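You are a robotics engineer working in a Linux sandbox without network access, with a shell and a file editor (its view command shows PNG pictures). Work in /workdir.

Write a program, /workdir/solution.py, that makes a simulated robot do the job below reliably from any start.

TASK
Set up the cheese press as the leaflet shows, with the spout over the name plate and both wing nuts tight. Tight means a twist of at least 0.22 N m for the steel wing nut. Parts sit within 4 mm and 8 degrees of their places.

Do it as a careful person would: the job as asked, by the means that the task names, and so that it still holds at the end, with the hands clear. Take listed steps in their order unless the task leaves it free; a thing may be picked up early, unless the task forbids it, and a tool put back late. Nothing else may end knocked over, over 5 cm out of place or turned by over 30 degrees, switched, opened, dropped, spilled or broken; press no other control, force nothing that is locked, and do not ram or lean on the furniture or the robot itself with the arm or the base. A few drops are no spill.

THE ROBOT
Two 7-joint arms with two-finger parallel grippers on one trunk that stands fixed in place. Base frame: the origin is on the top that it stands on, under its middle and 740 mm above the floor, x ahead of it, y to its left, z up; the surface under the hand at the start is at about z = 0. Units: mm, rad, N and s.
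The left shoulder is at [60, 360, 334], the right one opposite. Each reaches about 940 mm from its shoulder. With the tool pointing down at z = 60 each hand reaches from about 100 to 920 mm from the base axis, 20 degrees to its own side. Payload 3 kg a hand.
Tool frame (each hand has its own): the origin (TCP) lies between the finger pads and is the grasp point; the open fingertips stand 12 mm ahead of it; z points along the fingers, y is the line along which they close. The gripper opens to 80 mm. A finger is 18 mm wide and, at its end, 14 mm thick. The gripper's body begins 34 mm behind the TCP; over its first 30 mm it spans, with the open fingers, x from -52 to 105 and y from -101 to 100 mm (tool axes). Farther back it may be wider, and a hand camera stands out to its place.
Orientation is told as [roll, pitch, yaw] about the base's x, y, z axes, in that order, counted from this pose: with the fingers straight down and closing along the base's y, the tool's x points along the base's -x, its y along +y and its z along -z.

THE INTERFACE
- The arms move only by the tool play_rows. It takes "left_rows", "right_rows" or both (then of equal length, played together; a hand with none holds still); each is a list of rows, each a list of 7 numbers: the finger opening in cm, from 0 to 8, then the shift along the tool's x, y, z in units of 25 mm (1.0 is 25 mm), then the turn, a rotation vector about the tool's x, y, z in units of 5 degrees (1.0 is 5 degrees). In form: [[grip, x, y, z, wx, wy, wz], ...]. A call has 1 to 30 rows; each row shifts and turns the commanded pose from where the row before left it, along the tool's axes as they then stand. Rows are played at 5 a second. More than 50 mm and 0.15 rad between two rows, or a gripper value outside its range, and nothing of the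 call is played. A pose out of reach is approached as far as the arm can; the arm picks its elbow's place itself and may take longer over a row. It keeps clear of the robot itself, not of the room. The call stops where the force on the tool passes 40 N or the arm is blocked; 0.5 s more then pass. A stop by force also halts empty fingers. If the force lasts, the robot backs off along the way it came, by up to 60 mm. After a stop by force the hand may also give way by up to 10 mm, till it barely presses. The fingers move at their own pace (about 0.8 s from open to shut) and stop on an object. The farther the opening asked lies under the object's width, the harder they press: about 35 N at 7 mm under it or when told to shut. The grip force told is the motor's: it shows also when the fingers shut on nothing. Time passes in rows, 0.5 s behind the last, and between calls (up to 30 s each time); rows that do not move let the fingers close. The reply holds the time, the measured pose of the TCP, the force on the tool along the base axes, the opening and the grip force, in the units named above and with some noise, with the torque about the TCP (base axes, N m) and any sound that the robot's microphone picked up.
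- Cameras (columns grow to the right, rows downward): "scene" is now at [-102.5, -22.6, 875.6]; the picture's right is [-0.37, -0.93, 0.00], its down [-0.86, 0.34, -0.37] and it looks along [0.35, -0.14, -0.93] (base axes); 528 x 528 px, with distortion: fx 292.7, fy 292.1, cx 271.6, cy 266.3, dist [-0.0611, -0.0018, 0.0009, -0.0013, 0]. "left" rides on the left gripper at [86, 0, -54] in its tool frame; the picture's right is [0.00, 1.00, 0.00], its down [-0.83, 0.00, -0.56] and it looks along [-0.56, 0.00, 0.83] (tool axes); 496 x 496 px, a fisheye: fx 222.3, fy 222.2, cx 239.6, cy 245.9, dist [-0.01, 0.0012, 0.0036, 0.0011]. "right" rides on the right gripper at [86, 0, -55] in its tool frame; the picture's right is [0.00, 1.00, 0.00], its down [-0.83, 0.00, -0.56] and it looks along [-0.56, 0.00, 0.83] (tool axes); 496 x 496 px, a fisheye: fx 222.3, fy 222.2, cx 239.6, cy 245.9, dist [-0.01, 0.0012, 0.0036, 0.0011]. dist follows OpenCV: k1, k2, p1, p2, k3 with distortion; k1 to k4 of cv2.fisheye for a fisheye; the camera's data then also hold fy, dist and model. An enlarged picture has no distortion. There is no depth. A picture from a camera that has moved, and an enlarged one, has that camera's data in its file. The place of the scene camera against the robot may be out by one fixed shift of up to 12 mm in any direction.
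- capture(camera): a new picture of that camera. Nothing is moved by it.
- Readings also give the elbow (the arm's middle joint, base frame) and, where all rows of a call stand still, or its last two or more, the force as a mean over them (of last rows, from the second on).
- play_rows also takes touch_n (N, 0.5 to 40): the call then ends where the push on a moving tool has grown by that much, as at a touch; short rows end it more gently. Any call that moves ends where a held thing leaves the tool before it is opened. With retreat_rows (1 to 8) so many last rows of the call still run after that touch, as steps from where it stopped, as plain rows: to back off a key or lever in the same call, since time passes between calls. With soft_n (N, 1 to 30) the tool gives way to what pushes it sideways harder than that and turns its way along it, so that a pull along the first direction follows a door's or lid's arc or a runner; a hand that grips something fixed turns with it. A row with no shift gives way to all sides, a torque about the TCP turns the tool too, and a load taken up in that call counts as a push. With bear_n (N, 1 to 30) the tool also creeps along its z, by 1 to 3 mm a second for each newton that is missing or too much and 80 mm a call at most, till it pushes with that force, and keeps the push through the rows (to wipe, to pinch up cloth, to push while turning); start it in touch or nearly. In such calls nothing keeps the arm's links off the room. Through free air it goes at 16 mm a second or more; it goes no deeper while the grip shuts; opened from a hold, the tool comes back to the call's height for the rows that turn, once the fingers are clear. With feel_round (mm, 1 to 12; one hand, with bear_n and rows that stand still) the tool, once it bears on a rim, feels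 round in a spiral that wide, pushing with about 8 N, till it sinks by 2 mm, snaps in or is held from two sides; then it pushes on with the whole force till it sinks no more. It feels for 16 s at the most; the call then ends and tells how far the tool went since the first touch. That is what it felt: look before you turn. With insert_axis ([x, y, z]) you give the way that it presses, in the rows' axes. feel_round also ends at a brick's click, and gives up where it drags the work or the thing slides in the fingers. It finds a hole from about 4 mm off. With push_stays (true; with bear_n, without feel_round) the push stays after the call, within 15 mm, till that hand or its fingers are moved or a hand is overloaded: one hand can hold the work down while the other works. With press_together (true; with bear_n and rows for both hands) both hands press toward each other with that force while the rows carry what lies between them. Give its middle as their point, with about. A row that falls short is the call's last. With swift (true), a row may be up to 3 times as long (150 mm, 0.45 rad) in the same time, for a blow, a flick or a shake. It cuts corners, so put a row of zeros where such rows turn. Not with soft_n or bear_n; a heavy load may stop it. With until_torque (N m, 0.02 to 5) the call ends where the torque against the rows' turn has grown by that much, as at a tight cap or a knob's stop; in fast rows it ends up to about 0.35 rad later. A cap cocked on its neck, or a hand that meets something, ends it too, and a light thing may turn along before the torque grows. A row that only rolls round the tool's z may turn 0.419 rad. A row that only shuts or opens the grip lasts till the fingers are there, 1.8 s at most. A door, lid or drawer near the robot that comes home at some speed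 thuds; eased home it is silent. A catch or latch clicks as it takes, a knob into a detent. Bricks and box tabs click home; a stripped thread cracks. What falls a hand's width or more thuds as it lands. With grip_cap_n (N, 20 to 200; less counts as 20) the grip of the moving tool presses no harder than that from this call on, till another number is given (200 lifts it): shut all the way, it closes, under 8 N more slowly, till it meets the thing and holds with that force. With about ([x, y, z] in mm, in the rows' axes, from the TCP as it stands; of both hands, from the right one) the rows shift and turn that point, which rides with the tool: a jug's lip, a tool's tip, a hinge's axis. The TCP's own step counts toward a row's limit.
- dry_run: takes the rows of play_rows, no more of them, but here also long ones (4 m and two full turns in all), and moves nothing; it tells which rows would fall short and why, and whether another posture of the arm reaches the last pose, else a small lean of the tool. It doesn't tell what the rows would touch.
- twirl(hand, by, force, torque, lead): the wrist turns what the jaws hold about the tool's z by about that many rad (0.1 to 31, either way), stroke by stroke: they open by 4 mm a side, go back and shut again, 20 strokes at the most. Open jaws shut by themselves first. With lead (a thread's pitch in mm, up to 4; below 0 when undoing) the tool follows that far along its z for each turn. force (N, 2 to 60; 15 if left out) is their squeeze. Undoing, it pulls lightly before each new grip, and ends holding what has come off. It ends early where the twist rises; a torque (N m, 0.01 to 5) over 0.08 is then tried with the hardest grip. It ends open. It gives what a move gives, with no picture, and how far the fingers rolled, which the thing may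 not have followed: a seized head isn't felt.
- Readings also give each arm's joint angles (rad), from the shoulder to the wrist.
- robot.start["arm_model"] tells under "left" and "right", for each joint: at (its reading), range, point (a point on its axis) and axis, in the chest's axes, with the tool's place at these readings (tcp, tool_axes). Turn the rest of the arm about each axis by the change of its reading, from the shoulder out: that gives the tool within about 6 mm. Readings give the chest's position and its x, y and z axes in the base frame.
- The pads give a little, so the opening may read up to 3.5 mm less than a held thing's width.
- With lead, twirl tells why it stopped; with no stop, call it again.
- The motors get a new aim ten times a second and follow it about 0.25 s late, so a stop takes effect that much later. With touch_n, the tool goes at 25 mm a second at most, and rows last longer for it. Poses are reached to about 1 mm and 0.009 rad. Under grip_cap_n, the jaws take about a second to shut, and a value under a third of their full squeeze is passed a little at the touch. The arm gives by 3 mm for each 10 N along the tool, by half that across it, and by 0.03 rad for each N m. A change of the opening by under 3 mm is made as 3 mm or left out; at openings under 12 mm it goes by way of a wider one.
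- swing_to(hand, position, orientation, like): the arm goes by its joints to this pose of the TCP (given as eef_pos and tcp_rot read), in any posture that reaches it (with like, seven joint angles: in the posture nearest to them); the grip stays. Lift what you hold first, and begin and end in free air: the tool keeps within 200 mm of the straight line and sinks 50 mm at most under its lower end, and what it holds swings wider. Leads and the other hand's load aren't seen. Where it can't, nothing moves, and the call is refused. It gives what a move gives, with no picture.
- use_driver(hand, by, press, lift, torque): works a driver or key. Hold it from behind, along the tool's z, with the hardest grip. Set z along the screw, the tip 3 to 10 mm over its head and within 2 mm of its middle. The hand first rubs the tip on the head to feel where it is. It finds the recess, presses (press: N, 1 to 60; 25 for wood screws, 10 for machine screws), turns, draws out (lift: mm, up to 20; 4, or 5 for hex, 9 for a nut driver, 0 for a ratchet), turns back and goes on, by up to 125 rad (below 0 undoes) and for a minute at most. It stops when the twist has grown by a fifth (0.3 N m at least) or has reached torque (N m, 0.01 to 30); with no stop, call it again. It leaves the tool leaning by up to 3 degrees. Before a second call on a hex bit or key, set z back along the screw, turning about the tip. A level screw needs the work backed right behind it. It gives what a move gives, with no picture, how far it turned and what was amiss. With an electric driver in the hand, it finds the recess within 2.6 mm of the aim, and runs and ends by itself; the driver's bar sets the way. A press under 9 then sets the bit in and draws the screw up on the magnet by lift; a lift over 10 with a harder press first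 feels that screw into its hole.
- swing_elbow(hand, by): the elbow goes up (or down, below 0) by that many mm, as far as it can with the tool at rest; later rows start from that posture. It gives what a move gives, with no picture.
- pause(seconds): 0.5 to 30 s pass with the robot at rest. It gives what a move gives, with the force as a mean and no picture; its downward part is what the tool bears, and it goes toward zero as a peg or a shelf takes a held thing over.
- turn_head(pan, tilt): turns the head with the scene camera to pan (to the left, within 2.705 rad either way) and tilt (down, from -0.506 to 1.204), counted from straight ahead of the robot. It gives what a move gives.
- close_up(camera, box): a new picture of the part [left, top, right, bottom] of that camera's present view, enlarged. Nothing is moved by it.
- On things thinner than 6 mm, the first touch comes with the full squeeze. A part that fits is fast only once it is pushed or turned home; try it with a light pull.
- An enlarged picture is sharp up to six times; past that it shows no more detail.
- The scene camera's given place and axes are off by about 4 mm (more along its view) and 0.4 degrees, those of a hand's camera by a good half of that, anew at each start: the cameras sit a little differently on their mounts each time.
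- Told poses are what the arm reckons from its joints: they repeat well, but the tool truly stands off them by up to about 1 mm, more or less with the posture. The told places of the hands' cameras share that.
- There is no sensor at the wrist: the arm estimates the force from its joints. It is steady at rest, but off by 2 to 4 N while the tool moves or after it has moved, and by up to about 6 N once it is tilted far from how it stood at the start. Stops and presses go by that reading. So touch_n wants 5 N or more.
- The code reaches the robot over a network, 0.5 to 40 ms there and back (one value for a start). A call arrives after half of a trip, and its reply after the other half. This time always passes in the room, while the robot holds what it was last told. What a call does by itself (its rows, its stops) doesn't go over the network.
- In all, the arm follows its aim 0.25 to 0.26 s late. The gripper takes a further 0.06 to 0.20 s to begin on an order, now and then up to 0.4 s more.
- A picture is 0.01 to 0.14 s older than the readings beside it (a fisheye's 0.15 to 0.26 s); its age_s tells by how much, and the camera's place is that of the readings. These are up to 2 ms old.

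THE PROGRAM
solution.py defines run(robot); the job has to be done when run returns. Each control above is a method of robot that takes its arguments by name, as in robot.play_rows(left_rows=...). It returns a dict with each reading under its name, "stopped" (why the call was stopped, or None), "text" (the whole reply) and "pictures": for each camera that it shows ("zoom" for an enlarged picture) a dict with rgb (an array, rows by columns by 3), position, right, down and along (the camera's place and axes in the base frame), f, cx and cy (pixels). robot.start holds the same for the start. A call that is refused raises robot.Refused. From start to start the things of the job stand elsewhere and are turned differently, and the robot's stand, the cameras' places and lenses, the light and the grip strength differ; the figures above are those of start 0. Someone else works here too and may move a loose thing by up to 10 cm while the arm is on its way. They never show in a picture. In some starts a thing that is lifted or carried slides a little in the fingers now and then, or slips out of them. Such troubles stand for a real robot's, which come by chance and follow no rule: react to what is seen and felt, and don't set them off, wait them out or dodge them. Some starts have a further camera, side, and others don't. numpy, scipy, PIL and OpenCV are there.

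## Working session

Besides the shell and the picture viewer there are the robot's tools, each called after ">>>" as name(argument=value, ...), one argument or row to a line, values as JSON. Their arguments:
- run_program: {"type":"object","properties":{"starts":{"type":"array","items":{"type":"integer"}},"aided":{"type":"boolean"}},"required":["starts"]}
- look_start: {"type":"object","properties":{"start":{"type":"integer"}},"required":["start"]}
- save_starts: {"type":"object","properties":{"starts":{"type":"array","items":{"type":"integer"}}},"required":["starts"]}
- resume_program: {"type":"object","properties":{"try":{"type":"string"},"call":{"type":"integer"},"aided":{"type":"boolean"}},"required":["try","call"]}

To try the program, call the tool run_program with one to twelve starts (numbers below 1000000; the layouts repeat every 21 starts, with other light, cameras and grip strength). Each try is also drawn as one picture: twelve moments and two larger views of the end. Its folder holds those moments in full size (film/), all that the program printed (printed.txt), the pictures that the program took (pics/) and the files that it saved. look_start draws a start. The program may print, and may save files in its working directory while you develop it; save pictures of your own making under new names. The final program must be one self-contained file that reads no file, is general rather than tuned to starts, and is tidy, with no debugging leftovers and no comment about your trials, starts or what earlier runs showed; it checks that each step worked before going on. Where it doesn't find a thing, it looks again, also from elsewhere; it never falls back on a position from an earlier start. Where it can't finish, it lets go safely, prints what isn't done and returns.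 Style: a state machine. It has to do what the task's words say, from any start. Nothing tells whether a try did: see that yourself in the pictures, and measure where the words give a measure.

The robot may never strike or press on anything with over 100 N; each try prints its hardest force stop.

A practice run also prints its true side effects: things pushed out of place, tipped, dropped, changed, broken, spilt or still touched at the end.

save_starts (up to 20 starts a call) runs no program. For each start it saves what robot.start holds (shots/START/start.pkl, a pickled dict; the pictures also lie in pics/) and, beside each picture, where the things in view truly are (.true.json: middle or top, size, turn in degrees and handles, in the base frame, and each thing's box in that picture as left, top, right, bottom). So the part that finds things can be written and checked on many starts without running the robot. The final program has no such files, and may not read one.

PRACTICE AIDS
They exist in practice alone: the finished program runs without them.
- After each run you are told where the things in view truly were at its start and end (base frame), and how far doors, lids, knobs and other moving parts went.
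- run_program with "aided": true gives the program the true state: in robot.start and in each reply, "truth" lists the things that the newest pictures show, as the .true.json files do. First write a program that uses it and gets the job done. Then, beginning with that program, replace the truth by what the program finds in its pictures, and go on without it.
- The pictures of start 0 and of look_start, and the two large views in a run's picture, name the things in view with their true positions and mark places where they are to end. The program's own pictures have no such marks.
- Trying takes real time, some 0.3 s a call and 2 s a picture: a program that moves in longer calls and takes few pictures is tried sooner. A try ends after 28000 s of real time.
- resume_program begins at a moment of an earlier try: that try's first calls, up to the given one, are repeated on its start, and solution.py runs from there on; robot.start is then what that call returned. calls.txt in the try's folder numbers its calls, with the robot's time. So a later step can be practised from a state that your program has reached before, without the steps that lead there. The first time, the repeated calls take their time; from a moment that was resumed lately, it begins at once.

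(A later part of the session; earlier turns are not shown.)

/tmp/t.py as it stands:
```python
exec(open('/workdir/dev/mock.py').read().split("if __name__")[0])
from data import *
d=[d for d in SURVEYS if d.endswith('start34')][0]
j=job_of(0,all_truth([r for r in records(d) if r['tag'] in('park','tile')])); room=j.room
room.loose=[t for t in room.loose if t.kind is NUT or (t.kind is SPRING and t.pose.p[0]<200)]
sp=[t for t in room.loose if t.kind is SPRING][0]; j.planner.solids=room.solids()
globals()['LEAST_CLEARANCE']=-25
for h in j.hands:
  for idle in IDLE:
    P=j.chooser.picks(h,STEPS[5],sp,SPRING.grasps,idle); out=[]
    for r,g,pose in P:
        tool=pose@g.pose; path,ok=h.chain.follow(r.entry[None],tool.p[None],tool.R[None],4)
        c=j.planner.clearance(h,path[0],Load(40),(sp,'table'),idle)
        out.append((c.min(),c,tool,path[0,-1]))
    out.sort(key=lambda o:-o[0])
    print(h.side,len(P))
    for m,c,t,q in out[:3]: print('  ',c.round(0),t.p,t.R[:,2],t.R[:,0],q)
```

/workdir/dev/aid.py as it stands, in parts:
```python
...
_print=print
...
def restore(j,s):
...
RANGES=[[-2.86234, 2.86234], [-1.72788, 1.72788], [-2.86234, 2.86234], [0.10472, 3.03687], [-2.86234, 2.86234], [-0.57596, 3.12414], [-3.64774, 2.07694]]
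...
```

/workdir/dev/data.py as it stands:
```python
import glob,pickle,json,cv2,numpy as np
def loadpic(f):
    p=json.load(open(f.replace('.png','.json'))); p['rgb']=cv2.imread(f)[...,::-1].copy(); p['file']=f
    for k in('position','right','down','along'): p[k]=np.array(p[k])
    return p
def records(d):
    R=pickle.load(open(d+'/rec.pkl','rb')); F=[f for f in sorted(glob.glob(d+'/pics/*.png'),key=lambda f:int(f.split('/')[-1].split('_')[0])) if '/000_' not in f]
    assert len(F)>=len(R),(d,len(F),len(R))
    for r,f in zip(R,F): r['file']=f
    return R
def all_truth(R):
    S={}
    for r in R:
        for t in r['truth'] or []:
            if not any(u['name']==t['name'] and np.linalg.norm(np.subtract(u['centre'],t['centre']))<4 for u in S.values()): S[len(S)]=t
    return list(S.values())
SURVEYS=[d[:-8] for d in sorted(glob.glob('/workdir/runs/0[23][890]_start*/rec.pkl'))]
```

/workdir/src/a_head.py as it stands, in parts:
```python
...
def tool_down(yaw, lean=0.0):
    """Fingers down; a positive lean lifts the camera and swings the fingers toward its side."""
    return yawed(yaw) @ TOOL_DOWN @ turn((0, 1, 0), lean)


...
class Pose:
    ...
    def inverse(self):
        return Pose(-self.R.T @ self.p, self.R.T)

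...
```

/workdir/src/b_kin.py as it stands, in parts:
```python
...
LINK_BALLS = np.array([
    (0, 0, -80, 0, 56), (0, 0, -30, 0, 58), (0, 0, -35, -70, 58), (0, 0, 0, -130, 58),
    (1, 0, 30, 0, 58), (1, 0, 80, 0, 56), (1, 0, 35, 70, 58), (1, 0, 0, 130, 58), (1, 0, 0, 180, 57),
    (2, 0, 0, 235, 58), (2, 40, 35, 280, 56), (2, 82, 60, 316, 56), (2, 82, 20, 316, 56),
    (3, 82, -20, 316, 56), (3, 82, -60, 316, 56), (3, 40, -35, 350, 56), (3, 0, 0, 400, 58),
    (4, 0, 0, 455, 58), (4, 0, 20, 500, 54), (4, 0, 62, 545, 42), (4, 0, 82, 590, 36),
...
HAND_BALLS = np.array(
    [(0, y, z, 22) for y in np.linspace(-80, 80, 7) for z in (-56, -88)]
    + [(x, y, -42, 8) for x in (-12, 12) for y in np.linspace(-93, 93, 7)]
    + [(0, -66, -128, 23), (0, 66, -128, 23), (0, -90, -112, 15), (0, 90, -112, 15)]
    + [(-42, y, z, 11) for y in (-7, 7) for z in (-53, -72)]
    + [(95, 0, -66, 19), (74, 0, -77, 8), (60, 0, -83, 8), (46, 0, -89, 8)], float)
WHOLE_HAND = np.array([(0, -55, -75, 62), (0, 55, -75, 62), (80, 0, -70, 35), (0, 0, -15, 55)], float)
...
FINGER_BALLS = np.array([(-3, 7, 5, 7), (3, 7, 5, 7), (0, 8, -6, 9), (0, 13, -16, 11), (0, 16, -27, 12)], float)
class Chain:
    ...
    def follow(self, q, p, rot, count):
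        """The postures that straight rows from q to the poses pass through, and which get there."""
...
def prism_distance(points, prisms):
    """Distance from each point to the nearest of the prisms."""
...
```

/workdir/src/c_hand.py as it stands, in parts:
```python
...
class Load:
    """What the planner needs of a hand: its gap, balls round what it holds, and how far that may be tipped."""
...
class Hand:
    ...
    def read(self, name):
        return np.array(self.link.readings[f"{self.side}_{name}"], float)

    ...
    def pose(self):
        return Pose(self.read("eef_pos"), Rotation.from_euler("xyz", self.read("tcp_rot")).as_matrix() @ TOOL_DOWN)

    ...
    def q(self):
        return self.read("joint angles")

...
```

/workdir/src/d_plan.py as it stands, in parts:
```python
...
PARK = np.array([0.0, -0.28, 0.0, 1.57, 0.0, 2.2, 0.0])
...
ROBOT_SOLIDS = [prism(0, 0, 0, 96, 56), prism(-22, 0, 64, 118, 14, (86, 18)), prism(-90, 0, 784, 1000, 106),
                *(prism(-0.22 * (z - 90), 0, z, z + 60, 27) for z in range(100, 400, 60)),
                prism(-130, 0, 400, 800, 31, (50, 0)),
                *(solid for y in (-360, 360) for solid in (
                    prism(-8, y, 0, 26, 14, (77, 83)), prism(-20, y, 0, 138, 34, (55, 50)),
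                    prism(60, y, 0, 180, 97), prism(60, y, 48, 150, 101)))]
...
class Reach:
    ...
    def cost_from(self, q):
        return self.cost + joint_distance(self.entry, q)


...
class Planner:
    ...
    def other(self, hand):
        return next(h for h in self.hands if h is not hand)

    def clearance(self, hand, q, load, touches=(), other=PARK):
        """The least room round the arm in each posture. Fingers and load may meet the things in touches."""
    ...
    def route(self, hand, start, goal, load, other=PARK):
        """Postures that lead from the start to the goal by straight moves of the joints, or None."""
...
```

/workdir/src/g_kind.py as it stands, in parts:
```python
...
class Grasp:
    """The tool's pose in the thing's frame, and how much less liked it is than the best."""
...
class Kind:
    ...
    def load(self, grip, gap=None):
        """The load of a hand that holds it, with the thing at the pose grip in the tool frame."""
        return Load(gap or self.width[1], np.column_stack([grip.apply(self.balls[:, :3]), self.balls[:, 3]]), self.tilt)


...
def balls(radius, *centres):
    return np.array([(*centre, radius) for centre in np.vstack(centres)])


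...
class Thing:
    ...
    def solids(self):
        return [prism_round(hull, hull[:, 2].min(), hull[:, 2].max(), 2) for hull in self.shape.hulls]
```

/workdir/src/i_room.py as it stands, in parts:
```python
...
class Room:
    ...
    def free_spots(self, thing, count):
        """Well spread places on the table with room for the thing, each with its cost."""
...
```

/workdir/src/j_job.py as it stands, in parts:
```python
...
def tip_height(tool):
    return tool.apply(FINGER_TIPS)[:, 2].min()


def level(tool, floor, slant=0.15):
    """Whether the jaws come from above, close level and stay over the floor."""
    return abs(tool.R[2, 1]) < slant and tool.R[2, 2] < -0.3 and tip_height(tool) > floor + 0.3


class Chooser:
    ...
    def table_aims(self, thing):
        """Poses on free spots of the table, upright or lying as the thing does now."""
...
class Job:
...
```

```bash
cd /workdir && n=$(grep -n "!! tighten" runs/036_start81/log.txt | head -1 | cut -d: -f1); sed -n "$((n-12)),$((n+8))p" runs/036_start81/log.txt | cut -c1-330; cat dev/aid.py | head -120; cat /tmp/t2.py | head -40
```

```text
  #588 play_ l t636.7 p[146.1, -176.2, 275.3] r[0.0, 0.001, 2.639] F[1.3, 0.0, 0.3] T[-0.07, 0.12, -0.12] g53.8/0    
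   cpu run_down 2.1
STATE tighten call 588 t637 placed 9 setbacks 0
  #589 swing_to REFUSED swing_to was refused: it found no way there; nothing moved {'hand': 'right', 'position': [410.0995688589174, -360.0, 621.5699046756945], 'orientation': [0.0, 0.3484073464102069, 0.0], 'like': [0.0, -0.28, 0.0, 1.57, 0.0, 2.2, 0.0]}
  #590 swing r t640.4 p[403.4, -150.4, 758.3] r[0.007, -0.253, 0.552] F[0.4, 1.1, -1.4] T[-0.05, 0.24, 0.12] g56.2/0   qerr 0.02 [ 0.51 -0.3   0.02  1.3   0.02  1.89 -0.01]
  #591 swing_to REFUSED swing_to was refused: it found no way there; nothing moved {'hand': 'right', 'position': [410.0995688589174, -360.0, 621.5699046756945], 'orientation': [0.0, 0.3484073464102069, 0.0], 'like': [0.0, -0.28, 0.0, 1.57, 0.0, 2.2, 0.0]}
  #592 swing_to REFUSED swing_to was refused: it found no way there; nothing moved {'hand': 'right', 'position': [428.6222991130227, -256.4481327428085, 682.853595898551], 'orientation': [0.005957458130913584, 0.047881525585729, 0.2757581220806007], 'like': [0.2555, -0.28900000000000003, 0.0105, 1.435, 0.0095, 2.0435, -0.006]}
  #593 swing_to REFUSED swing_to was refused: it found no way there; nothing moved {'hand': 'right', 'position': [421.69259018517755, -202.41144455069687, 718.9617909198357], 'orientation': [0.007088788162418896, -0.102384598085413, 0.4133465358349012], 'like': [0.38325, -0.2935, 0.01575, 1.3675000000000002, 0.014249999999999999
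  #594 play_ r t641.8 p[421.6, -202.8, 718.9] r[0.011, -0.105, 0.41] F[-0.9, 0.3, -0.2] T[0.11, 0.02, -0.06] g56.2/0    
  #595 swing_to REFUSED swing_to was refused: it found no way there; nothing moved {'hand': 'right', 'position': [428.6222991130227, -256.4481327428085, 682.853595898551], 'orientation': [0.005957458130913584, 0.047881525585729, 0.2757581220806007], 'like': [0.2555, -0.28900000000000003, 0.0105, 1.435, 0.0095, 2.0435, -0.006]}
  #596 play_ r t642.6 p[421.6, -202.7, 718.7] r[0.011, -0.105, 0.41] F[0.3, 1.4, -1.4] T[-0.05, 0.0, -0.06] g56.2/0  ['stopped in row 2 (left hand): the arm was blocked (arm near the other arm); the commanded pose is now the measured one']  
   cpu tighten 1.4
!! tighten: the right arm was hindered: stopped in row 2 (left hand): the arm was blocked (arm near the other arm); the commanded pose is now the measured one
STATE recover call 596 t643 placed 9 setbacks 1
  #598 play_ l t646.0 p[146.0, -176.1, 275.8] r[-0.002, 0.0, 2.637] F[-1.6, -0.1, -0.3] T[-0.1, -0.16, -0.12] g53.8/0  ['left hand out of reach, approached as far as the arm can: row 2 (row 2: the arm would meet the other arm; short by 14.0 mm and 0.0', 'stopped in row 2 (left hand): the arm was blocked (arm near the other arm);
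   cpu recover 0.0
STATE survey call 598 t646 placed 9 setbacks 1
  #599 swing_to REFUSED swing_to was refused: it found no way there; nothing moved {'hand': 'right', 'position': [410.0995688589174, -360.0, 621.5699046756945], 'orientation': [0.0, 0.3484073464102069, 0.0], 'like': [0.0, -0.28, 0.0, 1.57, 0.0, 2.2, 0.0]}
  #600 swing_to REFUSED swing_to was refused: it found no way there; nothing moved {'hand': 'right', 'position': [427.55002780320126, -282.87979130315864, 665.9732500460223], 'orientation': [0.0044644779703047754, 0.12196892373216217, 0.20729966419045773], 'like': [0.228, -0.2885, -0.0175, 1.471, 0.0, 2.081, 0.0045]}
  #601 swing_to REFUSED swing_to was refused: it found no way there; nothing moved {'hand': 'right', 'position': [427.4673764194456, -242.3509324895455, 691.4040420394276], 'orientation': [0.0075156333722229685, 0.008803219557196096, 0.31018258490359973], 'like': [0.342, -0.29274999999999995, -0.026250000000000002, 1.4215, 0.0, 
  #602 swing_to REFUSED swing_to was refused: it found no way there; nothing moved {'hand': 'right', 'position': [425.0683966830907, -222.07058317174761, 704.862771802779], 'orientation': [0.009285857428940086, -0.047763718017906465, 0.3613863475059569], 'like': [0.399, -0.294875, -0.030625000000000003, 1.39675, 0.0, 1.991750000
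import time as _time, pickle as _pickle
np.set_printoptions(precision=2,suppress=True,linewidth=200)
_LOG=[None]; _N=[0]; _P=[0]; _REC=[]; _SNAP=[]; _JOB=[None]; _ST=['']
KINDS={'cheese press leaflet':LEAFLET,'press base':BASE,'drip tray':TRAY,'curd hoop':HOOP,'press beam':BEAM,'follower disc':FOLLOWER,'press spring':SPRING,'steel wing nut':NUT,'pusher block':PUSHER}
BYNAME={k.name:k for k in KINDS.values()}
def log(*a):
    if _LOG[0] is None: _LOG[0]=open('log.txt','w')
    print(*a,file=_LOG[0],flush=True)
_print=print
def print(*a,**k):
    _print(*a,**k)
    if 'file' not in k: log('!!',*a)
_call=Link.call
def _logged(self,name,**kw):
    _N[0]+=1
    try: r=_call(self,name,**kw)
    except Trouble as e:
        log('  #%d'%_N[0],name,'REFUSED',e,kw if name=='swing_to' else ''); raise
    if r.get('truth'): self.truth=r['truth']
    if name in('capture','close_up'):
        _P[0]+=1; log('  #%d pic %d %s'%(_N[0],_P[0],kw))
        _REC.append(dict(tag=_ST[0],call=_N[0],cam=kw['camera'],zoom=name=='close_up',truth=r.get('truth'),snap=snapshot(_JOB[0]),readings={k:v for k,v in self.readings.items() if k.startswith(('left_','right_'))}))
    h=kw.get('hand') or ('left' if 'left_rows' in kw else 'right' if 'right_rows' in kw else None)
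    if h and h+'_eef_pos' in r:
        ex=[l[:130] for l in r['text'].split('\n') if not l.startswith(('stops so far','left_','right_','chest','head','time','left joints','right joints'))]
        opt={k:v for k,v in kw.items() if k not in('left_rows','right_rows','hand','position','orientation','like')}
        log('  #%d %s %s t%.1f p%s r%s F%s T%s g%.1f/%.0f'%(_N[0],name[:5],h[0],r['time'],r[h+'_eef_pos'],r[h+'_tcp_rot'],r[h+'_wrist_force'],r[h+'_wrist_torque'],r[h+'_finger_gap'],r[h+'_grasp_force']),opt or '',ex or '', 'qerr %.2f'%np.abs(np.array(r[h+'_joint angles'])-kw['like']).max() if 'like' in kw else '',np.array(r[h+'_joint angles']) if 'like' in kw else '')
    return r
Link.call=_logged
def _pp(p): return None if p is None else (p.p.tolist(),p.R.tolist())
def _up(p): return None if p is None else Pose(np.array(p[0]),np.array(p[1]))
def _tp(t): return None if t is None else (t.kind.name,_pp(t.pose),t.on_press)
def _tu(t): return None if t is None else Thing(BYNAME[t[0]],_up(t[1]),1.0,t[2])
def snapshot(j):
    r=j.room; p=j.plan
    return dict(table=r.table,leaflet=_tp(r.leaflet),base=_tp(r.base),clutter=[tuple(map(float,c)) for c in r.clutter],loose=[_tp(t) for t in r.loose],placed=[_tp(t) for t in r.placed],
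      doubted=[(k.name,q.tolist()) for k,q in r.doubted],shift=[j.eyes[h].shift.tolist() for h in j.hands],opening=[h.opening for h in j.hands],aims=[_pp(h.aim) for h in j.hands],
      flags={k:(list(v) if isinstance(v,list) else v) for k,v in vars(j).items() if isinstance(v,(bool,int,float)) or k=='to_tighten'},poses={k:_pp(getattr(j,k)) for k in('aim','grip','grip_seen')},
      plan=p and dict(thing=_tp(p.thing),index=r.loose.index(p.thing) if p.thing in r.loose else None,pose=_pp(p.pose),grasp=_pp(p.grasp),side=p.pick.hand.side,pick=p.pick.entry.tolist(),idle=p.pick.idle.tolist(),put=p.put.entry.tolist(),to_press=p.to_press))
def restore(j,s):
    r=j.room; r.table=s['table']; r.leaflet=_tu(s['leaflet']); r.base=_tu(s['base']); r.clutter=list(s['clutter']); r.loose=[_tu(t) for t in s['loose']]; r.placed=[_tu(t) for t in s['placed']]
    r.doubted=[(BYNAME[k],np.array(q)) for k,q in s['doubted']]
    for h,sh,o,a in zip(j.hands,s['shift'],s['opening'],s['aims']): j.eyes[h].shift=np.array(sh); h.opening=o; h.aim=_up(a); h.load=Load(h.gap)
    for k,v in s['flags'].items(): setattr(j,k,v)
    for k,v in s['poses'].items(): setattr(j,k,_up(v))
    p=s['plan']
    if p:
        h=next(h for h in j.hands if h.side==p['side']); t=_tu(p['thing']) if p['index'] is None else r.loose[p['index']]
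        j.plan=Plan(0,t,_up(p['pose']),_up(p['grasp']),Reach(h,0,np.array(p['pick']),np.array(p['idle']),0),Reach(h,0,np.array(p['put']),np.array(p['idle']),0),p['to_press'])
        if j.grip: h.load=t.kind.load(j.grip,h.gap)
    j.planner.solids=r.solids()
def vs(kind,pose):
    T=[t for t in getattr(_JOB[0].link,'truth',None) or [] if KINDS.get(t['name']) is kind]; m=pose.apply(kind.middle)
    if not T: return 'at %s'%m.round(1)
    t=min(T,key=lambda t:np.linalg.norm(t['centre']-m))
    return 'at %s err %s yaw %.0f/%s tilt %.0f/%s'%(m.round(1),(m-t['centre']).round(1),np.degrees(pose.yaw),t['yaw'],np.degrees(np.arccos(np.clip(pose.R[2,2],-1,1))),t['tilt'])
def _wrap(cls,name,after):
    f=getattr(cls,name)
    def g(self,*a,**k):
        r=f(self,*a,**k); after(self,r,*a); return r
    setattr(cls,name,g)
_LAST=[None]
_refine=refine
def refine(*a,**k):
    _LAST[0]=_refine(*a,**k); return _LAST[0]
_locate=locate
def locate(shape,guesses,views,reach,*a,**k):
    f=_locate(shape,guesses,views,reach,*a,**k); _LAST[0]=f
    if _ST[0]!='survey': log('   locate m%.2f n%.0f moved %s %.1fdeg'%(f.match,f.count,(f.pose.p-guesses[0].p).round(1),np.degrees(wrap(f.pose.yaw-guesses[0].yaw))))
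    return f
_wrap(Room,'refit',lambda s,r,t,*a:log('=refit',t.kind.name,r,'m%.2f n%.0f'%(_LAST[0].match,_LAST[0].count),vs(t.kind,t.pose)))
_wrap(Room,'fit_press',lambda s,r,*a:log('=press',r,vs(BASE,s.base.pose)))
_wrap(Room,'greyness',lambda s,r,v,side:log('=grey',side,r))
_wrap(Room,'survey',lambda s,r,*a:[log('=found',t.kind.name,'%.2f'%t.match,vs(t.kind,t.pose)) for t in s.things]+[log('=clutter',s.table,np.array(s.clutter).round(0).tolist())])
_wrap(Job,'fit_in_hand',lambda s,r,*a:_FH.append(round(float(r.match),2)))
_FH=[]
def _gl(s,r,*a):
    log('=grip',s.plan.thing.kind.name,_FH,s.grip.p.round(1),vs(s.plan.thing.kind,s.hand.pose@s.grip)); _FH.clear()
_wrap(Job,'check_grip',_gl)
_wrap(Job,'let_in',lambda s,r,*a:log('=let_in',s.step.kind.name,r,'foot %.1f'%s.hand.pose.apply(s.grip.p)[2]))
_wrap(Job,'fork_over',lambda s,r,n:log('=nut',vs(NUT,n.pose),'z %.1f'%n.pose.p[2]))
_wrap(Fork,'stroke',lambda s,r,*a:log('=stroke',a,'%.2f'%r[0],r[1],'z %.1f'%s.nut.pose.p[2]))
_wrap(Job,'choose',lambda s,r:log('=plan',s.plan.thing.kind.name,s.hand.side,'cost %.1f (%.1f %.1f)'%(s.plan.cost,s.plan.pick.cost,s.plan.put.cost),'press' if s.plan.to_press else 'RELAY','grasp',s.plan.grasp.p.round(0),'lean %.2f'%np.arccos(-s.plan.grasp.R[2,2]),s.plan.pick.entry,s.plan.put.entry))
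def _state(name):
    f=getattr(Job,name)
    def g(self):
        _ST[0]=name; _SNAP.append((_N[0],name,snapshot(self))); t=_time.process_time()
        log('STATE',name,'call',_N[0],'t%.0f'%self.link.readings['time'],'placed',len(self.room.placed),'setbacks',self.setbacks)
        try: return f(self)
        finally: log('   cpu %s %.1f'%(name,_time.process_time()-t))
    setattr(Job,name,g)
for _s in State:
    if _s is not State.DONE: _state(_s.name.lower())
RANGES=[[-2.86234, 2.86234], [-1.72788, 1.72788], [-2.86234, 2.86234], [0.10472, 3.03687], [-2.86234, 2.86234], [-0.57596, 3.12414], [-3.64774, 2.07694]]
RESUME=None
def _dump():
    _pickle.dump(_REC,open('rec.pkl','wb')); _pickle.dump(_SNAP,open('states.pkl','wb'))
def guard(seconds):
    import threading,os,sys
    def stop():
        _print('GUARD: out of real time',flush=True); _dump()
        import faulthandler; faulthandler.dump_traceback(file=sys.stdout); sys.stdout.flush(); os._exit(3)
    t=threading.Timer(seconds,stop); t.daemon=True; t.start()
GUARD=3600
def run(robot):
    guard(GUARD)
    robot.start.setdefault('arm_model',{h:{'range':RANGES} for h in('left','right')})
    job=_JOB[0]=Job(robot); job.link.truth=robot.start.get('truth')
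    if RESUME:
        _N[0],name,snap=RESUME; restore(job,snap); job.start=lambda:State[name.upper()]
    try: job.run()
    finally:
        _dump()
        if robot.start.get('truth') is not None: log('END',[(t['name'],t['centre'],t['yaw'],t['tilt']) for t in job.link.call('capture',camera='scene')['truth']])
exec(open('/tmp/t.py').read().split("for h in j.hands")[0])
h=j.hands[1]
print(sp.pose.p,[ (t.kind.name,t.pose.p) for t in room.things], room.clutter)
def breakdown(h,q,load,touches):
    fingers = np.vstack([FINGER_BALLS + (0, load.gap / 2, 0, 0)] * 2); fingers[len(FINGER_BALLS):, 1] *= -1
    carried = np.vstack([HAND_BALLS, fingers, load.balls]); C=h.chain.balls(q[None],carried)[0]; r=np.r_[LINK_BALLS[:,4],carried[:,3]]
    L=len(LINK_BALLS); tr=int((LINK_BALLS[:,0]<2).sum())
    o={}
    for i,s in enumerate(ROBOT_SOLIDS):
        d=prism_distance(C[tr:],[s])-r[tr:]; 
        if d.min()<15: o['rs%d'%i]=(round(float(d.min()),1),int(d.argmin()+tr-L))
    d=C[:L+len(HAND_BALLS),2]-r[:L+len(HAND_BALLS)]; o['table']=(round(d.min(),1),int(d.argmin()-L))
    D=np.linalg.norm(C[L-8:,None]-C[None,:tr],axis=2)-r[L-8:,None]-r[:tr]; o['trunk']=round(D.min()-13,1)
    fa=int((LINK_BALLS[:,0]<5).sum()); D=np.linalg.norm(C[L:,None]-C[None,tr:fa],axis=2)-r[L:,None]-r[tr:fa]; o['fore']=round(D.min()+5,1)
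    for k,v in j.planner.solids.items():
        d=prism_distance(C,v)-r
        if d.min()<15 and k is not sp: o[getattr(getattr(k,'kind',k),'name',k)]=round(float(d.min()),1)
    return o
P=j.chooser.picks(h,STEPS[5],sp,SPRING.grasps,PARK); out=[]
for r,g,pose in P:
    tool=pose@g.pose; path,ok=h.chain.follow(r.entry[None],tool.p[None],tool.R[None],4)
    c=j.planner.clearance(h,path[0],Load(34),(sp,'table'),PARK)
    out.append((c.min(),c,tool,path[0,-1],path[0,0]))
out.sort(key=lambda o:-o[0])
for m,c,t,q,q0 in out[:6]: print('  ',c.round(0),t.p,t.R[:,2],t.R[:,0],q,'\n     ',breakdown(h,q,Load(34),()),breakdown(h,q0,Load(34),()))
```

```bash
cd /workdir && cat > dev/off.py <<'E'
# offline job from a recorded run: job_at(run, call) gives the job restored at the last state entered before that call
import sys; sys.path[:0]=['/workdir/dev']
from rv import *
class _R:
    class Refused(Exception): pass
def job_at(run,call,after=False):
    run='runs/'+run; S=pickle.load(open(run+'/states.pkl','rb')); R=pickle.load(open(run+'/rec.pkl','rb'))
    n,name,snap=[s for s in S if s[0]<=call][-1]
    rec=[r for r in R if r['call']>=call][0] if after else [r for r in R if r['call']<=call][-1]
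    rb=_R(); rb.start=dict(rec['readings'],time=0,arm_model={h:{'range':RANGES} for h in('left','right')})
    j=_JOB[0]=Job(rb); restore(j,snap); _print('state',name,'call',n,'readings of call',rec['call']); return j
def breakdown(j,h,q,load,other):
    fingers = np.vstack([FINGER_BALLS + (0, load.gap / 2, 0, 0)] * 2); fingers[len(FINGER_BALLS):, 1] *= -1
    carried = np.vstack([HAND_BALLS, fingers, load.balls]); C=h.chain.balls(q[None],carried)[0]; r=np.r_[LINK_BALLS[:,4],carried[:,3]]
    L=len(LINK_BALLS); tr=int((LINK_BALLS[:,0]<2).sum()); o={}
    for i,s in enumerate(ROBOT_SOLIDS):
        d=prism_distance(C[tr:],[s])-r[tr:]
        if d.min()<20: o['rs%d'%i]=(round(float(d.min()),1),int(d.argmin()+tr-L))
    d=C[:L+len(HAND_BALLS),2]-r[:L+len(HAND_BALLS)]; o['table']=(round(float(d.min()),1),int(d.argmin()-L))
    D=np.linalg.norm(C[L-8:,None]-C[None,:tr],axis=2)-r[L-8:,None]-r[:tr]; o['trunk']=round(float(D.min()-13),1)
    fa=int((LINK_BALLS[:,0]<5).sum()); D=np.linalg.norm(C[L:,None]-C[None,tr:fa],axis=2)-r[L:,None]-r[tr:fa]; o['fore']=round(float(D.min()+5),1)
    M=j.planner.other(h).chain.balls(other[None],WHOLE_HAND)[0]; D=np.linalg.norm(C[:,None]-M[None],axis=2)-r[:,None]-np.r_[LINK_BALLS[:,4],WHOLE_HAND[:,3]]
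    a,b=np.unravel_index(D.argmin(),D.shape); o['mate']=(round(float(D.min()),1),int(a-L),int(b))
    for k,v in j.planner.solids.items():
        d=prism_distance(C,v)-r
        if d.min()<15: o[getattr(getattr(k,'kind',k),'name',k)]=(round(float(d.min()),1),int(d.argmin()-L))
    return o
print=_print
E
cat > /tmp/a.py <<'E'
exec(open('/workdir/dev/off.py').read())
j=job_at('036_start81',589); l,r=j.hands
goal=Pose(np.array([146.1,-176.2,275.3]),tool_down(2.639)); q=l.chain.follow(l.q[None],goal.p[None],goal.R[None],12)[0][0,-1]
print(l.pose.p,l.q,q,r.q)
for qr in ([ 0.51,-0.3,0.02,1.3,0.02,1.89,-0.01],[0.38325, -0.2935, 0.01575, 1.3675,0.014,1.97,0],[0.456,-0.297,0,1.37,0,1.96,0],PARK):
    print(breakdown(j,l,q,Load(54),np.array(qr)))
j=job_at('036_start74',450,True); l,r=j.hands; print(l.pose.p,l.q,r.q,breakdown(j,l,l.q,l.load,r.q))
j=job_at('036_start74',444,True); l,r=j.hands; p=j.plan
aims=j.chooser.table_aims(p.thing); print(j.room.free_spots(p.thing,3),len(aims),p.thing.pose.R, p.pick.idle)
for a,c in aims[:4]:
    t=a@j.grip.inverse(); print(t.p,t.R[2],tip_height(t),level(t,-6,0.3))
E
python3 /tmp/a.py
```

```text
Traceback (most recent call last):
  File "/tmp/a.py", line 1, in <module>
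    exec(open('/workdir/dev/off.py').read())
    ~~~~^^^^^^^^^^^^^^^^^^^^^^^^^^^^^^^^^^^^
  File "<string>", line 28, in <module>
NameError: name '_print' is not defined. Did you mean: 'print'?
```

```bash
cd /workdir && sed -i 's#^from rv import \*#exec(open("/workdir/dev/rv.py").read())#' dev/off.py && python3 /tmp/a.py
```

```text
state tighten call 588 readings of call 587
[ 146.1 -176.3  254.8] [ 1.1   0.08  0.31  2.18 -0.03  0.88 -2.21] [ 1.1   0.05  0.31  2.16 -0.02  0.93 -2.22] [ 1.06 -0.31  0.02  1.01  0.02  1.59 -0.01]
{'table': (146.0, -27), 'trunk': 326.4, 'fore': 46.4, 'mate': (17.4, 20, 5)}
{'table': (146.0, -27), 'trunk': 326.4, 'fore': 46.4, 'mate': (7.5, 20, 5)}
{'table': (146.0, -27), 'trunk': 326.4, 'fore': 46.4, 'mate': (13.1, 20, 5)}
{'table': (146.0, -27), 'trunk': 326.4, 'fore': 46.4, 'mate': (-19.6, 12, 5)}
state carry call 448 readings of call 450
[ 181.4 -284.7  243.9] [ 0.66  0.36  0.73  2.13  0.19  0.28 -0.75] [ 0.01 -0.28 -0.01  1.57 -0.    2.2   0.  ] {'table': (146.0, -27), 'trunk': 323.1, 'fore': 22.9, 'mate': (5.7, 14, 5)}
state carry call 443 readings of call 445
[(array([440.,   0.]), np.float64(0.30917520438170265)), (array([ 410., -120.]), np.float64(0.8961396516188287)), (array([410., 120.]), np.float64(0.9564201784468638))] 64 [[ 0.21  0.   -0.98]
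 [-0.98  0.   -0.21]
 [ 0.    1.    0.  ]] [ 0.   -0.28  0.    1.57  0.    2.2   0.  ]
[439.47   7.1    7.83] [-0.42 -0.87  0.26] -11.972886601825067 False
[443.43   1.26  15.5 ] [-0.52 -0.   -0.85] 0.5308150001679177 True
[434.6    4.65   7.83] [-0.42 -0.87  0.26] -11.972886601825067 False
[441.53   3.32  15.5 ] [-0.52 -0.   -0.85] 0.5308150001679177 True
```

```bash
cd /workdir && cat > /tmp/a.py <<'E'
exec(open('/workdir/dev/off.py').read())
j=job_at('036_start74',444,True); l,r=j.hands; p=j.plan
aims=j.chooser.table_aims(p.thing)
puts=j.chooser.puts(l,j.step,[Grasp(j.grip.inverse(),0.0)],aims,False,p.pick.idle); print(len(puts),[round(x[0].cost,1) for x in puts[:6]])
print(l.q,breakdown(j,l,l.q,l.load,r.q), j.planner.clearance(l,l.q[None],l.load,other=r.q), l.load)
for reach,_,_ in sorted(puts,key=lambda x:x[0].cost_from(p.put.entry))[:5]:
    print(reach.entry,j.planner.route(l,l.q,reach.entry,l.load,r.q) is not None,breakdown(j,l,reach.entry,l.load,r.q))
E
python3 /tmp/a.py; sed -n '/^STATE carry call 443/,/^STATE recover/p' runs/036_start74/log.txt | cut -c1-100
```

```text
state carry call 443 readings of call 445
121 [np.float64(6.6), np.float64(6.6), np.float64(6.6), np.float64(6.7), np.float64(6.7), np.float64(6.7)]
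[ 0.82  0.65  0.56  2.11  0.12  0.01 -0.79] {'rs11': (15.3, 14), 'rs12': (11.3, 14), 'table': (94.3, 36), 'trunk': 331.7, 'fore': 21.8, 'mate': (47.2, -8, 5)} [11.31] Load(gap=15.5, balls=array([[ 3.66,  1.  ,  6.08, 10.  ]]), tilt=1.5)
[ 0.69  0.54  0.01  1.88  0.2   1.24 -2.87] True {'table': (95.3, 36), 'trunk': 363.4, 'fore': 65.1, 'mate': (300.3, -10, 31)}
[ 0.82  0.55 -0.    1.87 -0.15  1.26 -3.34] True {'table': (95.3, 36), 'trunk': 363.6, 'fore': 42.4, 'mate': (261.2, -8, 5)}
[ 0.33  0.58  0.4   1.88 -0.    1.23 -2.72] True {'table': (95.3, 36), 'trunk': 363.4, 'fore': 70.1, 'mate': (317.1, -9, 31)}
[ 1.05  0.58 -0.39  1.86  0.4   1.3  -3.01] True {'table': (95.3, 36), 'trunk': 364.3, 'fore': 57.8, 'mate': (286.8, -11, 31)}
[ 0.46  0.59  0.39  1.86 -0.35  1.3  -3.19] True {'table': (95.3, 36), 'trunk': 359.2, 'fore': 48.8, 'mate': (272.9, -8, 5)}
STATE carry call 443 t445 placed 8 setbacks 0
  #445 pic 145 {'camera': 'left'}
  #446 pic 146 {'camera': 'left', 'box': [176, 268, 282, 373]}
=grip wing nut [0.64, 0.61, 0.56, 0.52, 0.54, 0.47, 0.58, 0.63, 0.5] [6.6 7.  4.6] at [ 177.5 -285.8
   cpu carry 0.2
!! carry: there is no way to put the wing nut down
STATE recover call 446 t446 placed 8 setbacks 1
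```

```bash
cd /workdir && sed -i 's/444,True/449,True/' /tmp/a.py && cat >> /tmp/a.py <<'E'
for a,c in aims[:4]:
    t=a@j.grip.inverse(); print(t.p,t.R[2],tip_height(t),level(t,-6,0.3))
print(j.grip.p,j.grip.R, p.to_press)
E
python3 /tmp/a.py; grep -n "def carry" -A14 runs/036_start74/solution.py
```

```text
state carry call 448 readings of call 450
0 []
[ 0.66  0.36  0.73  2.13  0.19  0.28 -0.75] {'table': (146.0, -27), 'trunk': 323.1, 'fore': 22.9, 'mate': (5.7, 14, 5)} [-10.26] Load(gap=15.5, balls=array([[ 3.73,  0.96,  6.58, 10.  ]]), tilt=1.5)
[439.15   7.56   7.5 ] [-0.41 -0.87  0.28] -11.881753695577066 False
[443.69   1.65  15.96] [-0.55 -0.01 -0.84] 0.6829534036164002 True
[434.05   4.74   7.5 ] [-0.41 -0.87  0.28] -11.881753695577066 False
[441.45   3.78  15.96] [-0.55 -0.01 -0.84] 0.6829534036164002 True
[6.59 7.04 4.6 ] [[-0.73 -0.55 -0.41]
 [ 0.5  -0.01 -0.87]
 [ 0.47 -0.84  0.28]] False
1980:    def carry(self):
1981-        """Takes the part over its seat; if that cannot be done as it is held, over a free spot of the table."""
1982-        plan, chooser = self.plan, self.chooser
1983-        self.check_grip(self.eye.wide())
1984-        for to_press in (True, False) if plan.to_press else (False,):
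1985-            aims = chooser.seat_aims(self.step) if to_press else chooser.table_aims(plan.thing)
1986-            puts = chooser.puts(self.hand, self.step, [Grasp(self.grip.inverse(), 0.0)], aims, to_press, plan.pick.idle)
1987-            with suppress(Refusal):
1988-                reach = self.planner.enter([put for put, _, _ in puts], plan.put.entry)
1989-                self.aim = next(aim for put, _, aim in puts if put is reach)
1990-                self.setbacks += to_press != plan.to_press
1991-                return State.SEAT if to_press else State.LAY_DOWN
1992-        raise Trouble(f"there is no way to put the {plan.thing.kind.name} down")
1993-
1994-    def tool_for(self, pose, z):
```

```bash
cd /workdir && awk '/STATE choose.*placed 1/{exit} {print}' runs/036_start80/log.txt | grep -E "^=plan|^=grip|^!!|=let_in|=refit|=press|^STATE (check|seat)" | cut -c1-200 | sed 's/\[0\.[0-9., ]*\] \[/[/' | head -60
```

```text
=press True at [377.5 169.9 111.1] err [-2.5 -1.1  1.1] yaw 99/-81.0 tilt 0/0
=plan drip tray left cost 2.8 (0.6 0.6) press grasp [-17.  63.  22.] lean 0.30 [-0.34  0.03 -0.02  2.7  -0.59  0.55 -0.84] [ 0.49 -0.21 -0.    2.42 -0.2   1.18 -0.57]
=refit drip tray True m0.52 n212 at [341.8 483.   10. ] err [ 0.8 -2.  -0. ] yaw -73/-72.0 tilt 0/0
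=refit drip tray True m0.73 n239 at [342.9 485.1  10. ] err [1.9 0.1 0. ] yaw -72/-72.0 tilt 0/0
=grip drip tray [-10.9 -63.2  21.6] at [345.4 482.8  97.9] err [ 0.4 -2.2  0.9] yaw -72/-70.0 tilt 3/2
STATE seat call 64 t68 placed 0 setbacks 0
=grip drip tray [-11.1 -63.6  23.3] at [363.3 168.4 262.8] err [-0.7 -2.6 -0.2] yaw -81/-79.0 tilt 1/2
=press True at [374.6 166.7 111.1] err [-5.4 -4.3  1.1] yaw -81/-81.0 tilt 0/0
=grip drip tray [-11.5 -64.7  24.7] at [359.5 164.1  66.7] err [-1.5 -2.9 -2.3] yaw -81/-79.0 tilt 1/1
=let_in drip tray True foot 31.5
STATE check call 81 t85 placed 0 setbacks 0
=refit drip tray True m0.69 n243 at [367.7 166.4  42. ] err [ 1.7 -1.6 -0. ] yaw -79/-78.0 tilt 0/0
=plan drip tray left cost 4.3 (0.9 2.2) RELAY grasp [-17.  63.  22.] lean 0.30 [ 0.48 -0.2  -0.    2.41 -0.19  1.18 -0.54] [0.07 0.46 0.01 2.   0.12 0.97 0.26]
=refit drip tray True m0.55 n228 at [363.9 163.4  42. ] err [-2.1 -4.6 -0. ] yaw -79/-78.0 tilt 0/0
=refit drip tray True m0.68 n240 at [369.2 167.2  42. ] err [ 3.2 -0.8 -0. ] yaw -79/-78.0 tilt 0/0
=grip drip tray [-11.7 -60.9  20.9] at [373.4 166.3 262.3] err [ 2.4 -2.7  0.3] yaw -78/-76.0 tilt 2/2
=grip drip tray [-11.7 -60.9  20.9] at [619.8 226.2 100.2] err [2.8 2.2 0.2] yaw -0/1.0 tilt 0/1
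=press True at [380.3 164.3 111.1] err [ 0.3 -6.7  1.1] yaw -81/-81.0 tilt 0/0
=plan drip tray left cost 3.6 (0.0 3.1) press grasp [33. 56. 22.] lean 0.00 [ 0.13  0.46  0.    2.06 -0.    0.63 -0.37] [ 0.52 -0.25  0.    2.5   0.    0.89 -1.42]
=refit drip tray True m0.31 n222 at [618.9 223.4  10. ] err [ 0.9  0.4 -0. ] yaw 1/1.0 tilt 0/0
=refit drip tray True m0.41 n194 at [619.3 226.5  10. ] err [ 1.3  3.5 -0. ] yaw -0/1.0 tilt 0/0
=grip drip tray [ -4.3 -63.8  23.9] at [624.4 225.5  98.1] err [ 0.4 -1.5 -0.9] yaw 2/4.0 tilt 0/1
STATE seat call 162 t182 placed 0 setbacks 1
=grip drip tray [ -4.1 -64.6  24.6] at [365.6 162.7 264.6] err [-2.4 -1.3 -0.4] yaw -81/-80.0 tilt 0/1
=press True at [374.6 169.2 111.1] err [-5.4 -1.8  1.1] yaw -81/-81.0 tilt 0/0
=grip drip tray [ -4.3 -65.1  25.2] at [359.6 167.6  67. ] err [-2.4 -0.4 -1. ] yaw -81/-80.0 tilt 0/1
=let_in drip tray True foot 30.2
STATE check call 179 t199 placed 0 setbacks 1
=refit drip tray True m0.53 n200 at [366.9 167.2  42. ] err [ 1.9 -0.8 -0. ] yaw -81/-80.0 tilt 0/0
=plan drip tray left cost 4.0 (0.5 2.2) RELAY grasp [-17.  63.  22.] lean 0.30 [-0.35 -0.29  0.81  2.41  0.01  1.16 -0.74] [-0.29  0.49  0.39  2.   -0.1   0.97  0.41]
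=refit drip tray True m0.56 n228 at [363.3 163.5  42. ] err [-1.7 -4.5 -0. ] yaw -81/-80.0 tilt 0/0
=refit drip tray True m0.68 n240 at [367.2 166.8  42. ] err [ 2.2 -1.2 -0. ] yaw -81/-80.0 tilt 0/0
=grip drip tray [ -9.6 -62.9  23.9] at [368.9 167.4 261.9] err [ 0.9 -2.6 -0.1] yaw -80/-77.0 tilt 4/4
=grip drip tray [ -9.6 -62.9  23.9] at [619.7 225.6  99.6] err [ 3.7 -0.4 10.6] yaw -0/2.0 tilt 0/5
=press True at [380.4 162.7 111.1] err [ 0.4 -8.3  1.1] yaw -81/-81.0 tilt 0/0
=plan drip tray left cost 4.3 (0.0 3.8) press grasp [ 0. 65. 22.] lean 0.00 [ 0.12  0.38 -0.    2.19  0.    0.57  0.17] [ 0.87 -0.32 -0.41  2.54 -0.16  0.9  -0.84]
=refit drip tray True m0.35 n226 at [620.5 224.6  10. ] err [ 2.5 -0.4  0. ] yaw 1/3.0 tilt 0/0
=refit drip tray True m0.37 n242 at [617.8 228.9  10. ] err [-0.2  3.9  0. ] yaw 2/3.0 tilt 0/0
=grip drip tray [ -1.9 -65.1  23.4] at [618.7 229.   98. ] err [ 0.7 -1.  -1. ] yaw 1/3.0 tilt 0/0
STATE seat call 261 t294 placed 0 setbacks 2
=grip drip tray [ -1.9 -65.1  23.4] at [366.5 160.5 265.3] err [-1.5 -1.5 -0.7] yaw -81/-79.0 tilt 0/1
=press True at [375.5 167.3 111.1] err [-4.5 -3.7  1.1] yaw -81/-81.0 tilt 0/0
=grip drip tray [ -2.6 -65.5  24.6] at [360.9 164.5  65.8] err [-2.1 -1.5 -1.2] yaw -81/-79.0 tilt 0/1
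=let_in drip tray True foot 31.5
STATE check call 278 t311 placed 0 setbacks 2
=refit drip tray True m0.69 n252 at [367.9 166.   42. ] err [ 1.9 -1.  -0. ] yaw -80/-79.0 tilt 0/0
=plan drip tray left cost 4.3 (1.7 2.3) RELAY grasp [33. 56. 22.] lean 0.00 [ 0.51 -0.26 -0.    2.51 -0.    0.89 -1.41] [ 0.06  0.46  0.    2.06 -0.    0.63 -0.47]
=refit drip tray True m0.56 n228 at [362.  164.4  42. ] err [-4.  -2.6 -0. ] yaw -80/-79.0 tilt 0/0
=refit drip tray True m0.63 n234 at [368.3 166.5  42. ] err [ 2.3 -0.5 -0. ] yaw -80/-79.0 tilt 0/0
=grip drip tray [ -4.  -60.7  21. ] at [370.6 160.7 263.9] err [ 1.6 -2.3 -1.1] yaw -78/-76.0 tilt 1/1
=grip drip tray [ -4.  -60.7  21. ] at [619.9 256.5 100.2] err [ 1.9  0.5 13.2] yaw 0/2.0 tilt 0/5
=press True at [380.2 165.2 111.1] err [ 0.2 -5.8  1.1] yaw -81/-81.0 tilt 0/0
=plan drip tray right cost 4.2 (0.2 3.2) press grasp [-33. -56.  22.] lean 0.00 [ 0.58  1.02  0.39  1.12 -0.37  1.07 -1.67] [ 0.72  0.25  0.44  1.92 -0.13  1.    0.01]
=refit drip tray True m0.84 n303 at [618.  252.9  10. ] err [-0.  -1.1 -0. ] yaw 1/2.0 tilt 0/0
=refit drip tray True m0.82 n214 at [617.8 253.2  10. ] err [-0.2 -0.8  0. ] yaw 2/2.0 tilt 0/0
=grip drip tray [ -3.8 -62.3  21.8] at [613.9 252.6  99.2] err [-1.1 -0.4  0.2] yaw 5/5.0 tilt 1/1
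STATE seat call 359 t409 placed 0 setbacks 3
=grip drip tray [ -2.4 -62.5  27.3] at [365.8 162.4 259. ] err [-0.2 -0.6  4. ] yaw -82/-81.0 tilt 1/4
=press True at [378.5 170.3 111.1] err [-1.5 -0.7  1.1] yaw -81/-81.0 tilt 0/0
=grip drip tray [ -2.  -62.4  28.3] at [364.  167.7  66.6] err [ 0.  -1.3  3.6] yaw -81/-80.0 tilt 1/5
```

```bash
cd /workdir && grep -n -E "^=plan|^!!" runs/036_start78/log.txt | tail -16 | cut -c1-200; grep "=found" runs/036_start78/log.txt | tail -12 | cut -c1-120; python3 - <<'E'
import cv2
im=cv2.imread('/workdir/runs/036_start78/film.png'); cv2.imwrite('/tmp/m.png',im[600:])
E
```

```text
668:!! choose: no arm can move the spring
704:=plan spring right cost 7.5 (3.5 1.9) press grasp [-4.  0. 28.] lean 0.30 [ 0.8   0.39  0.62  2.36 -0.99  0.28  0.98] [ 1.16  0.78  0.01  1.09 -0.27  1.1   1.  ]
720:!! choose: no arm can move the spring
756:=plan spring right cost 8.1 (4.3 1.9) press grasp [ 4.  0. 28.] lean 0.30 [ 0.66  0.43  0.81  2.32 -1.13  0.53 -1.54] [ 1.16  0.78  0.01  1.09 -0.27  1.1  -2.14]
771:!! choose: no arm can move the spring
808:=plan spring right cost 9.1 (5.0 1.5) press grasp [ 7.  0. 27.] lean 0.55 [ 1.19  0.31  0.29  2.35 -1.48  0.42 -1.1 ] [ 1.11  0.6   0.03  1.52 -0.38  0.53 -2.53]
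824:!! choose: no arm can move the spring
860:=plan spring right cost 9.4 (5.0 1.5) press grasp [ 7.  0. 27.] lean 0.55 [ 0.62  0.46  0.9   2.35 -1.62  0.64 -1.09] [ 1.11  0.6   0.03  1.52 -0.38  0.53 -2.53]
876:!! choose: no arm can move the spring
914:=plan spring right cost 9.4 (5.3 1.5) press grasp [ 7.  0. 27.] lean 0.55 [ 1.19  0.3   0.3   2.35 -1.48  0.42 -1.09] [ 1.11  0.6   0.03  1.52 -0.38  0.53 -2.53]
930:!! choose: no arm can move the spring
966:=plan spring right cost 9.3 (5.2 1.9) press grasp [-4.  0. 28.] lean 0.30 [ 0.66  0.43  0.81  2.33 -1.13  0.53  1.61] [ 1.16  0.78  0.01  1.09 -0.27  1.1   1.  ]
981:!! choose: no arm can move the spring
1018:=plan spring right cost 9.5 (5.7 1.9) press grasp [ 4.  0. 28.] lean 0.30 [ 0.72  0.42  0.74  2.33 -1.12  0.42 -1.79] [ 1.16  0.78  0.01  1.09 -0.27  1.1  -2.14]
1033:!! choose: no arm can move the spring
1039:!! Not done: the spring is not in place; the wing nut is not in place; the wing nut is not in place; the wing nuts are not known to be tight
=found wing nut 0.64 at [ 81.5 161.3   8.5] err [0.5 3.3 0.5] yaw -25/-22.0 tilt 90/90
=found leaflet 0.81 at [650.7   0.7 132.5]
=found base 0.86 at [385.4 275.1 111.1] err [-1.6 -0.9  1.1] yaw 76/76.0 tilt 0/0
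=found drip tray 0.91 at [399.5 273.4  42. ] err [-1.5 -0.6 -0. ] yaw 77/77.0 tilt 0/0
=found curd hoop 0.88 at [386.2 274.4  73.5] err [-0.8 -2.6 -0.5] yaw -104/-36.0 tilt 0/0
=found follower 0.80 at [386.  275.7 101.5] err [-1.  -1.3  0.5] yaw -134/-86.0 tilt 0/0
=found pusher 0.57 at [386.1 274.8 122. ] err [-0.9 -2.2 -0. ] yaw -134/-76.0 tilt 0/0
=found beam 0.88 at [384.9 274.  159. ] err [-2.1 -2.  -0. ] yaw -104/77.0 tilt 0/0
=found spring 0.88 at [365.6 190.7 186. ] err [-0.4 -0.3 -0. ] yaw -14/110.0 tilt 0/0
=found spring 0.75 at [ 87.9 183.7  16. ] err [-6.1  5.7  7. ] yaw 0/-131.0 tilt 0/90
=found wing nut 0.81 at [ 237.3 -242.7    8.4] err [-0.7  1.3 -0.6] yaw 93/94.0 tilt 90/90
=found wing nut 0.69 at [ 78.7 157.9   8.5] err [-2.3 -0.1  0.5] yaw -22/-22.0 tilt 90/90
```

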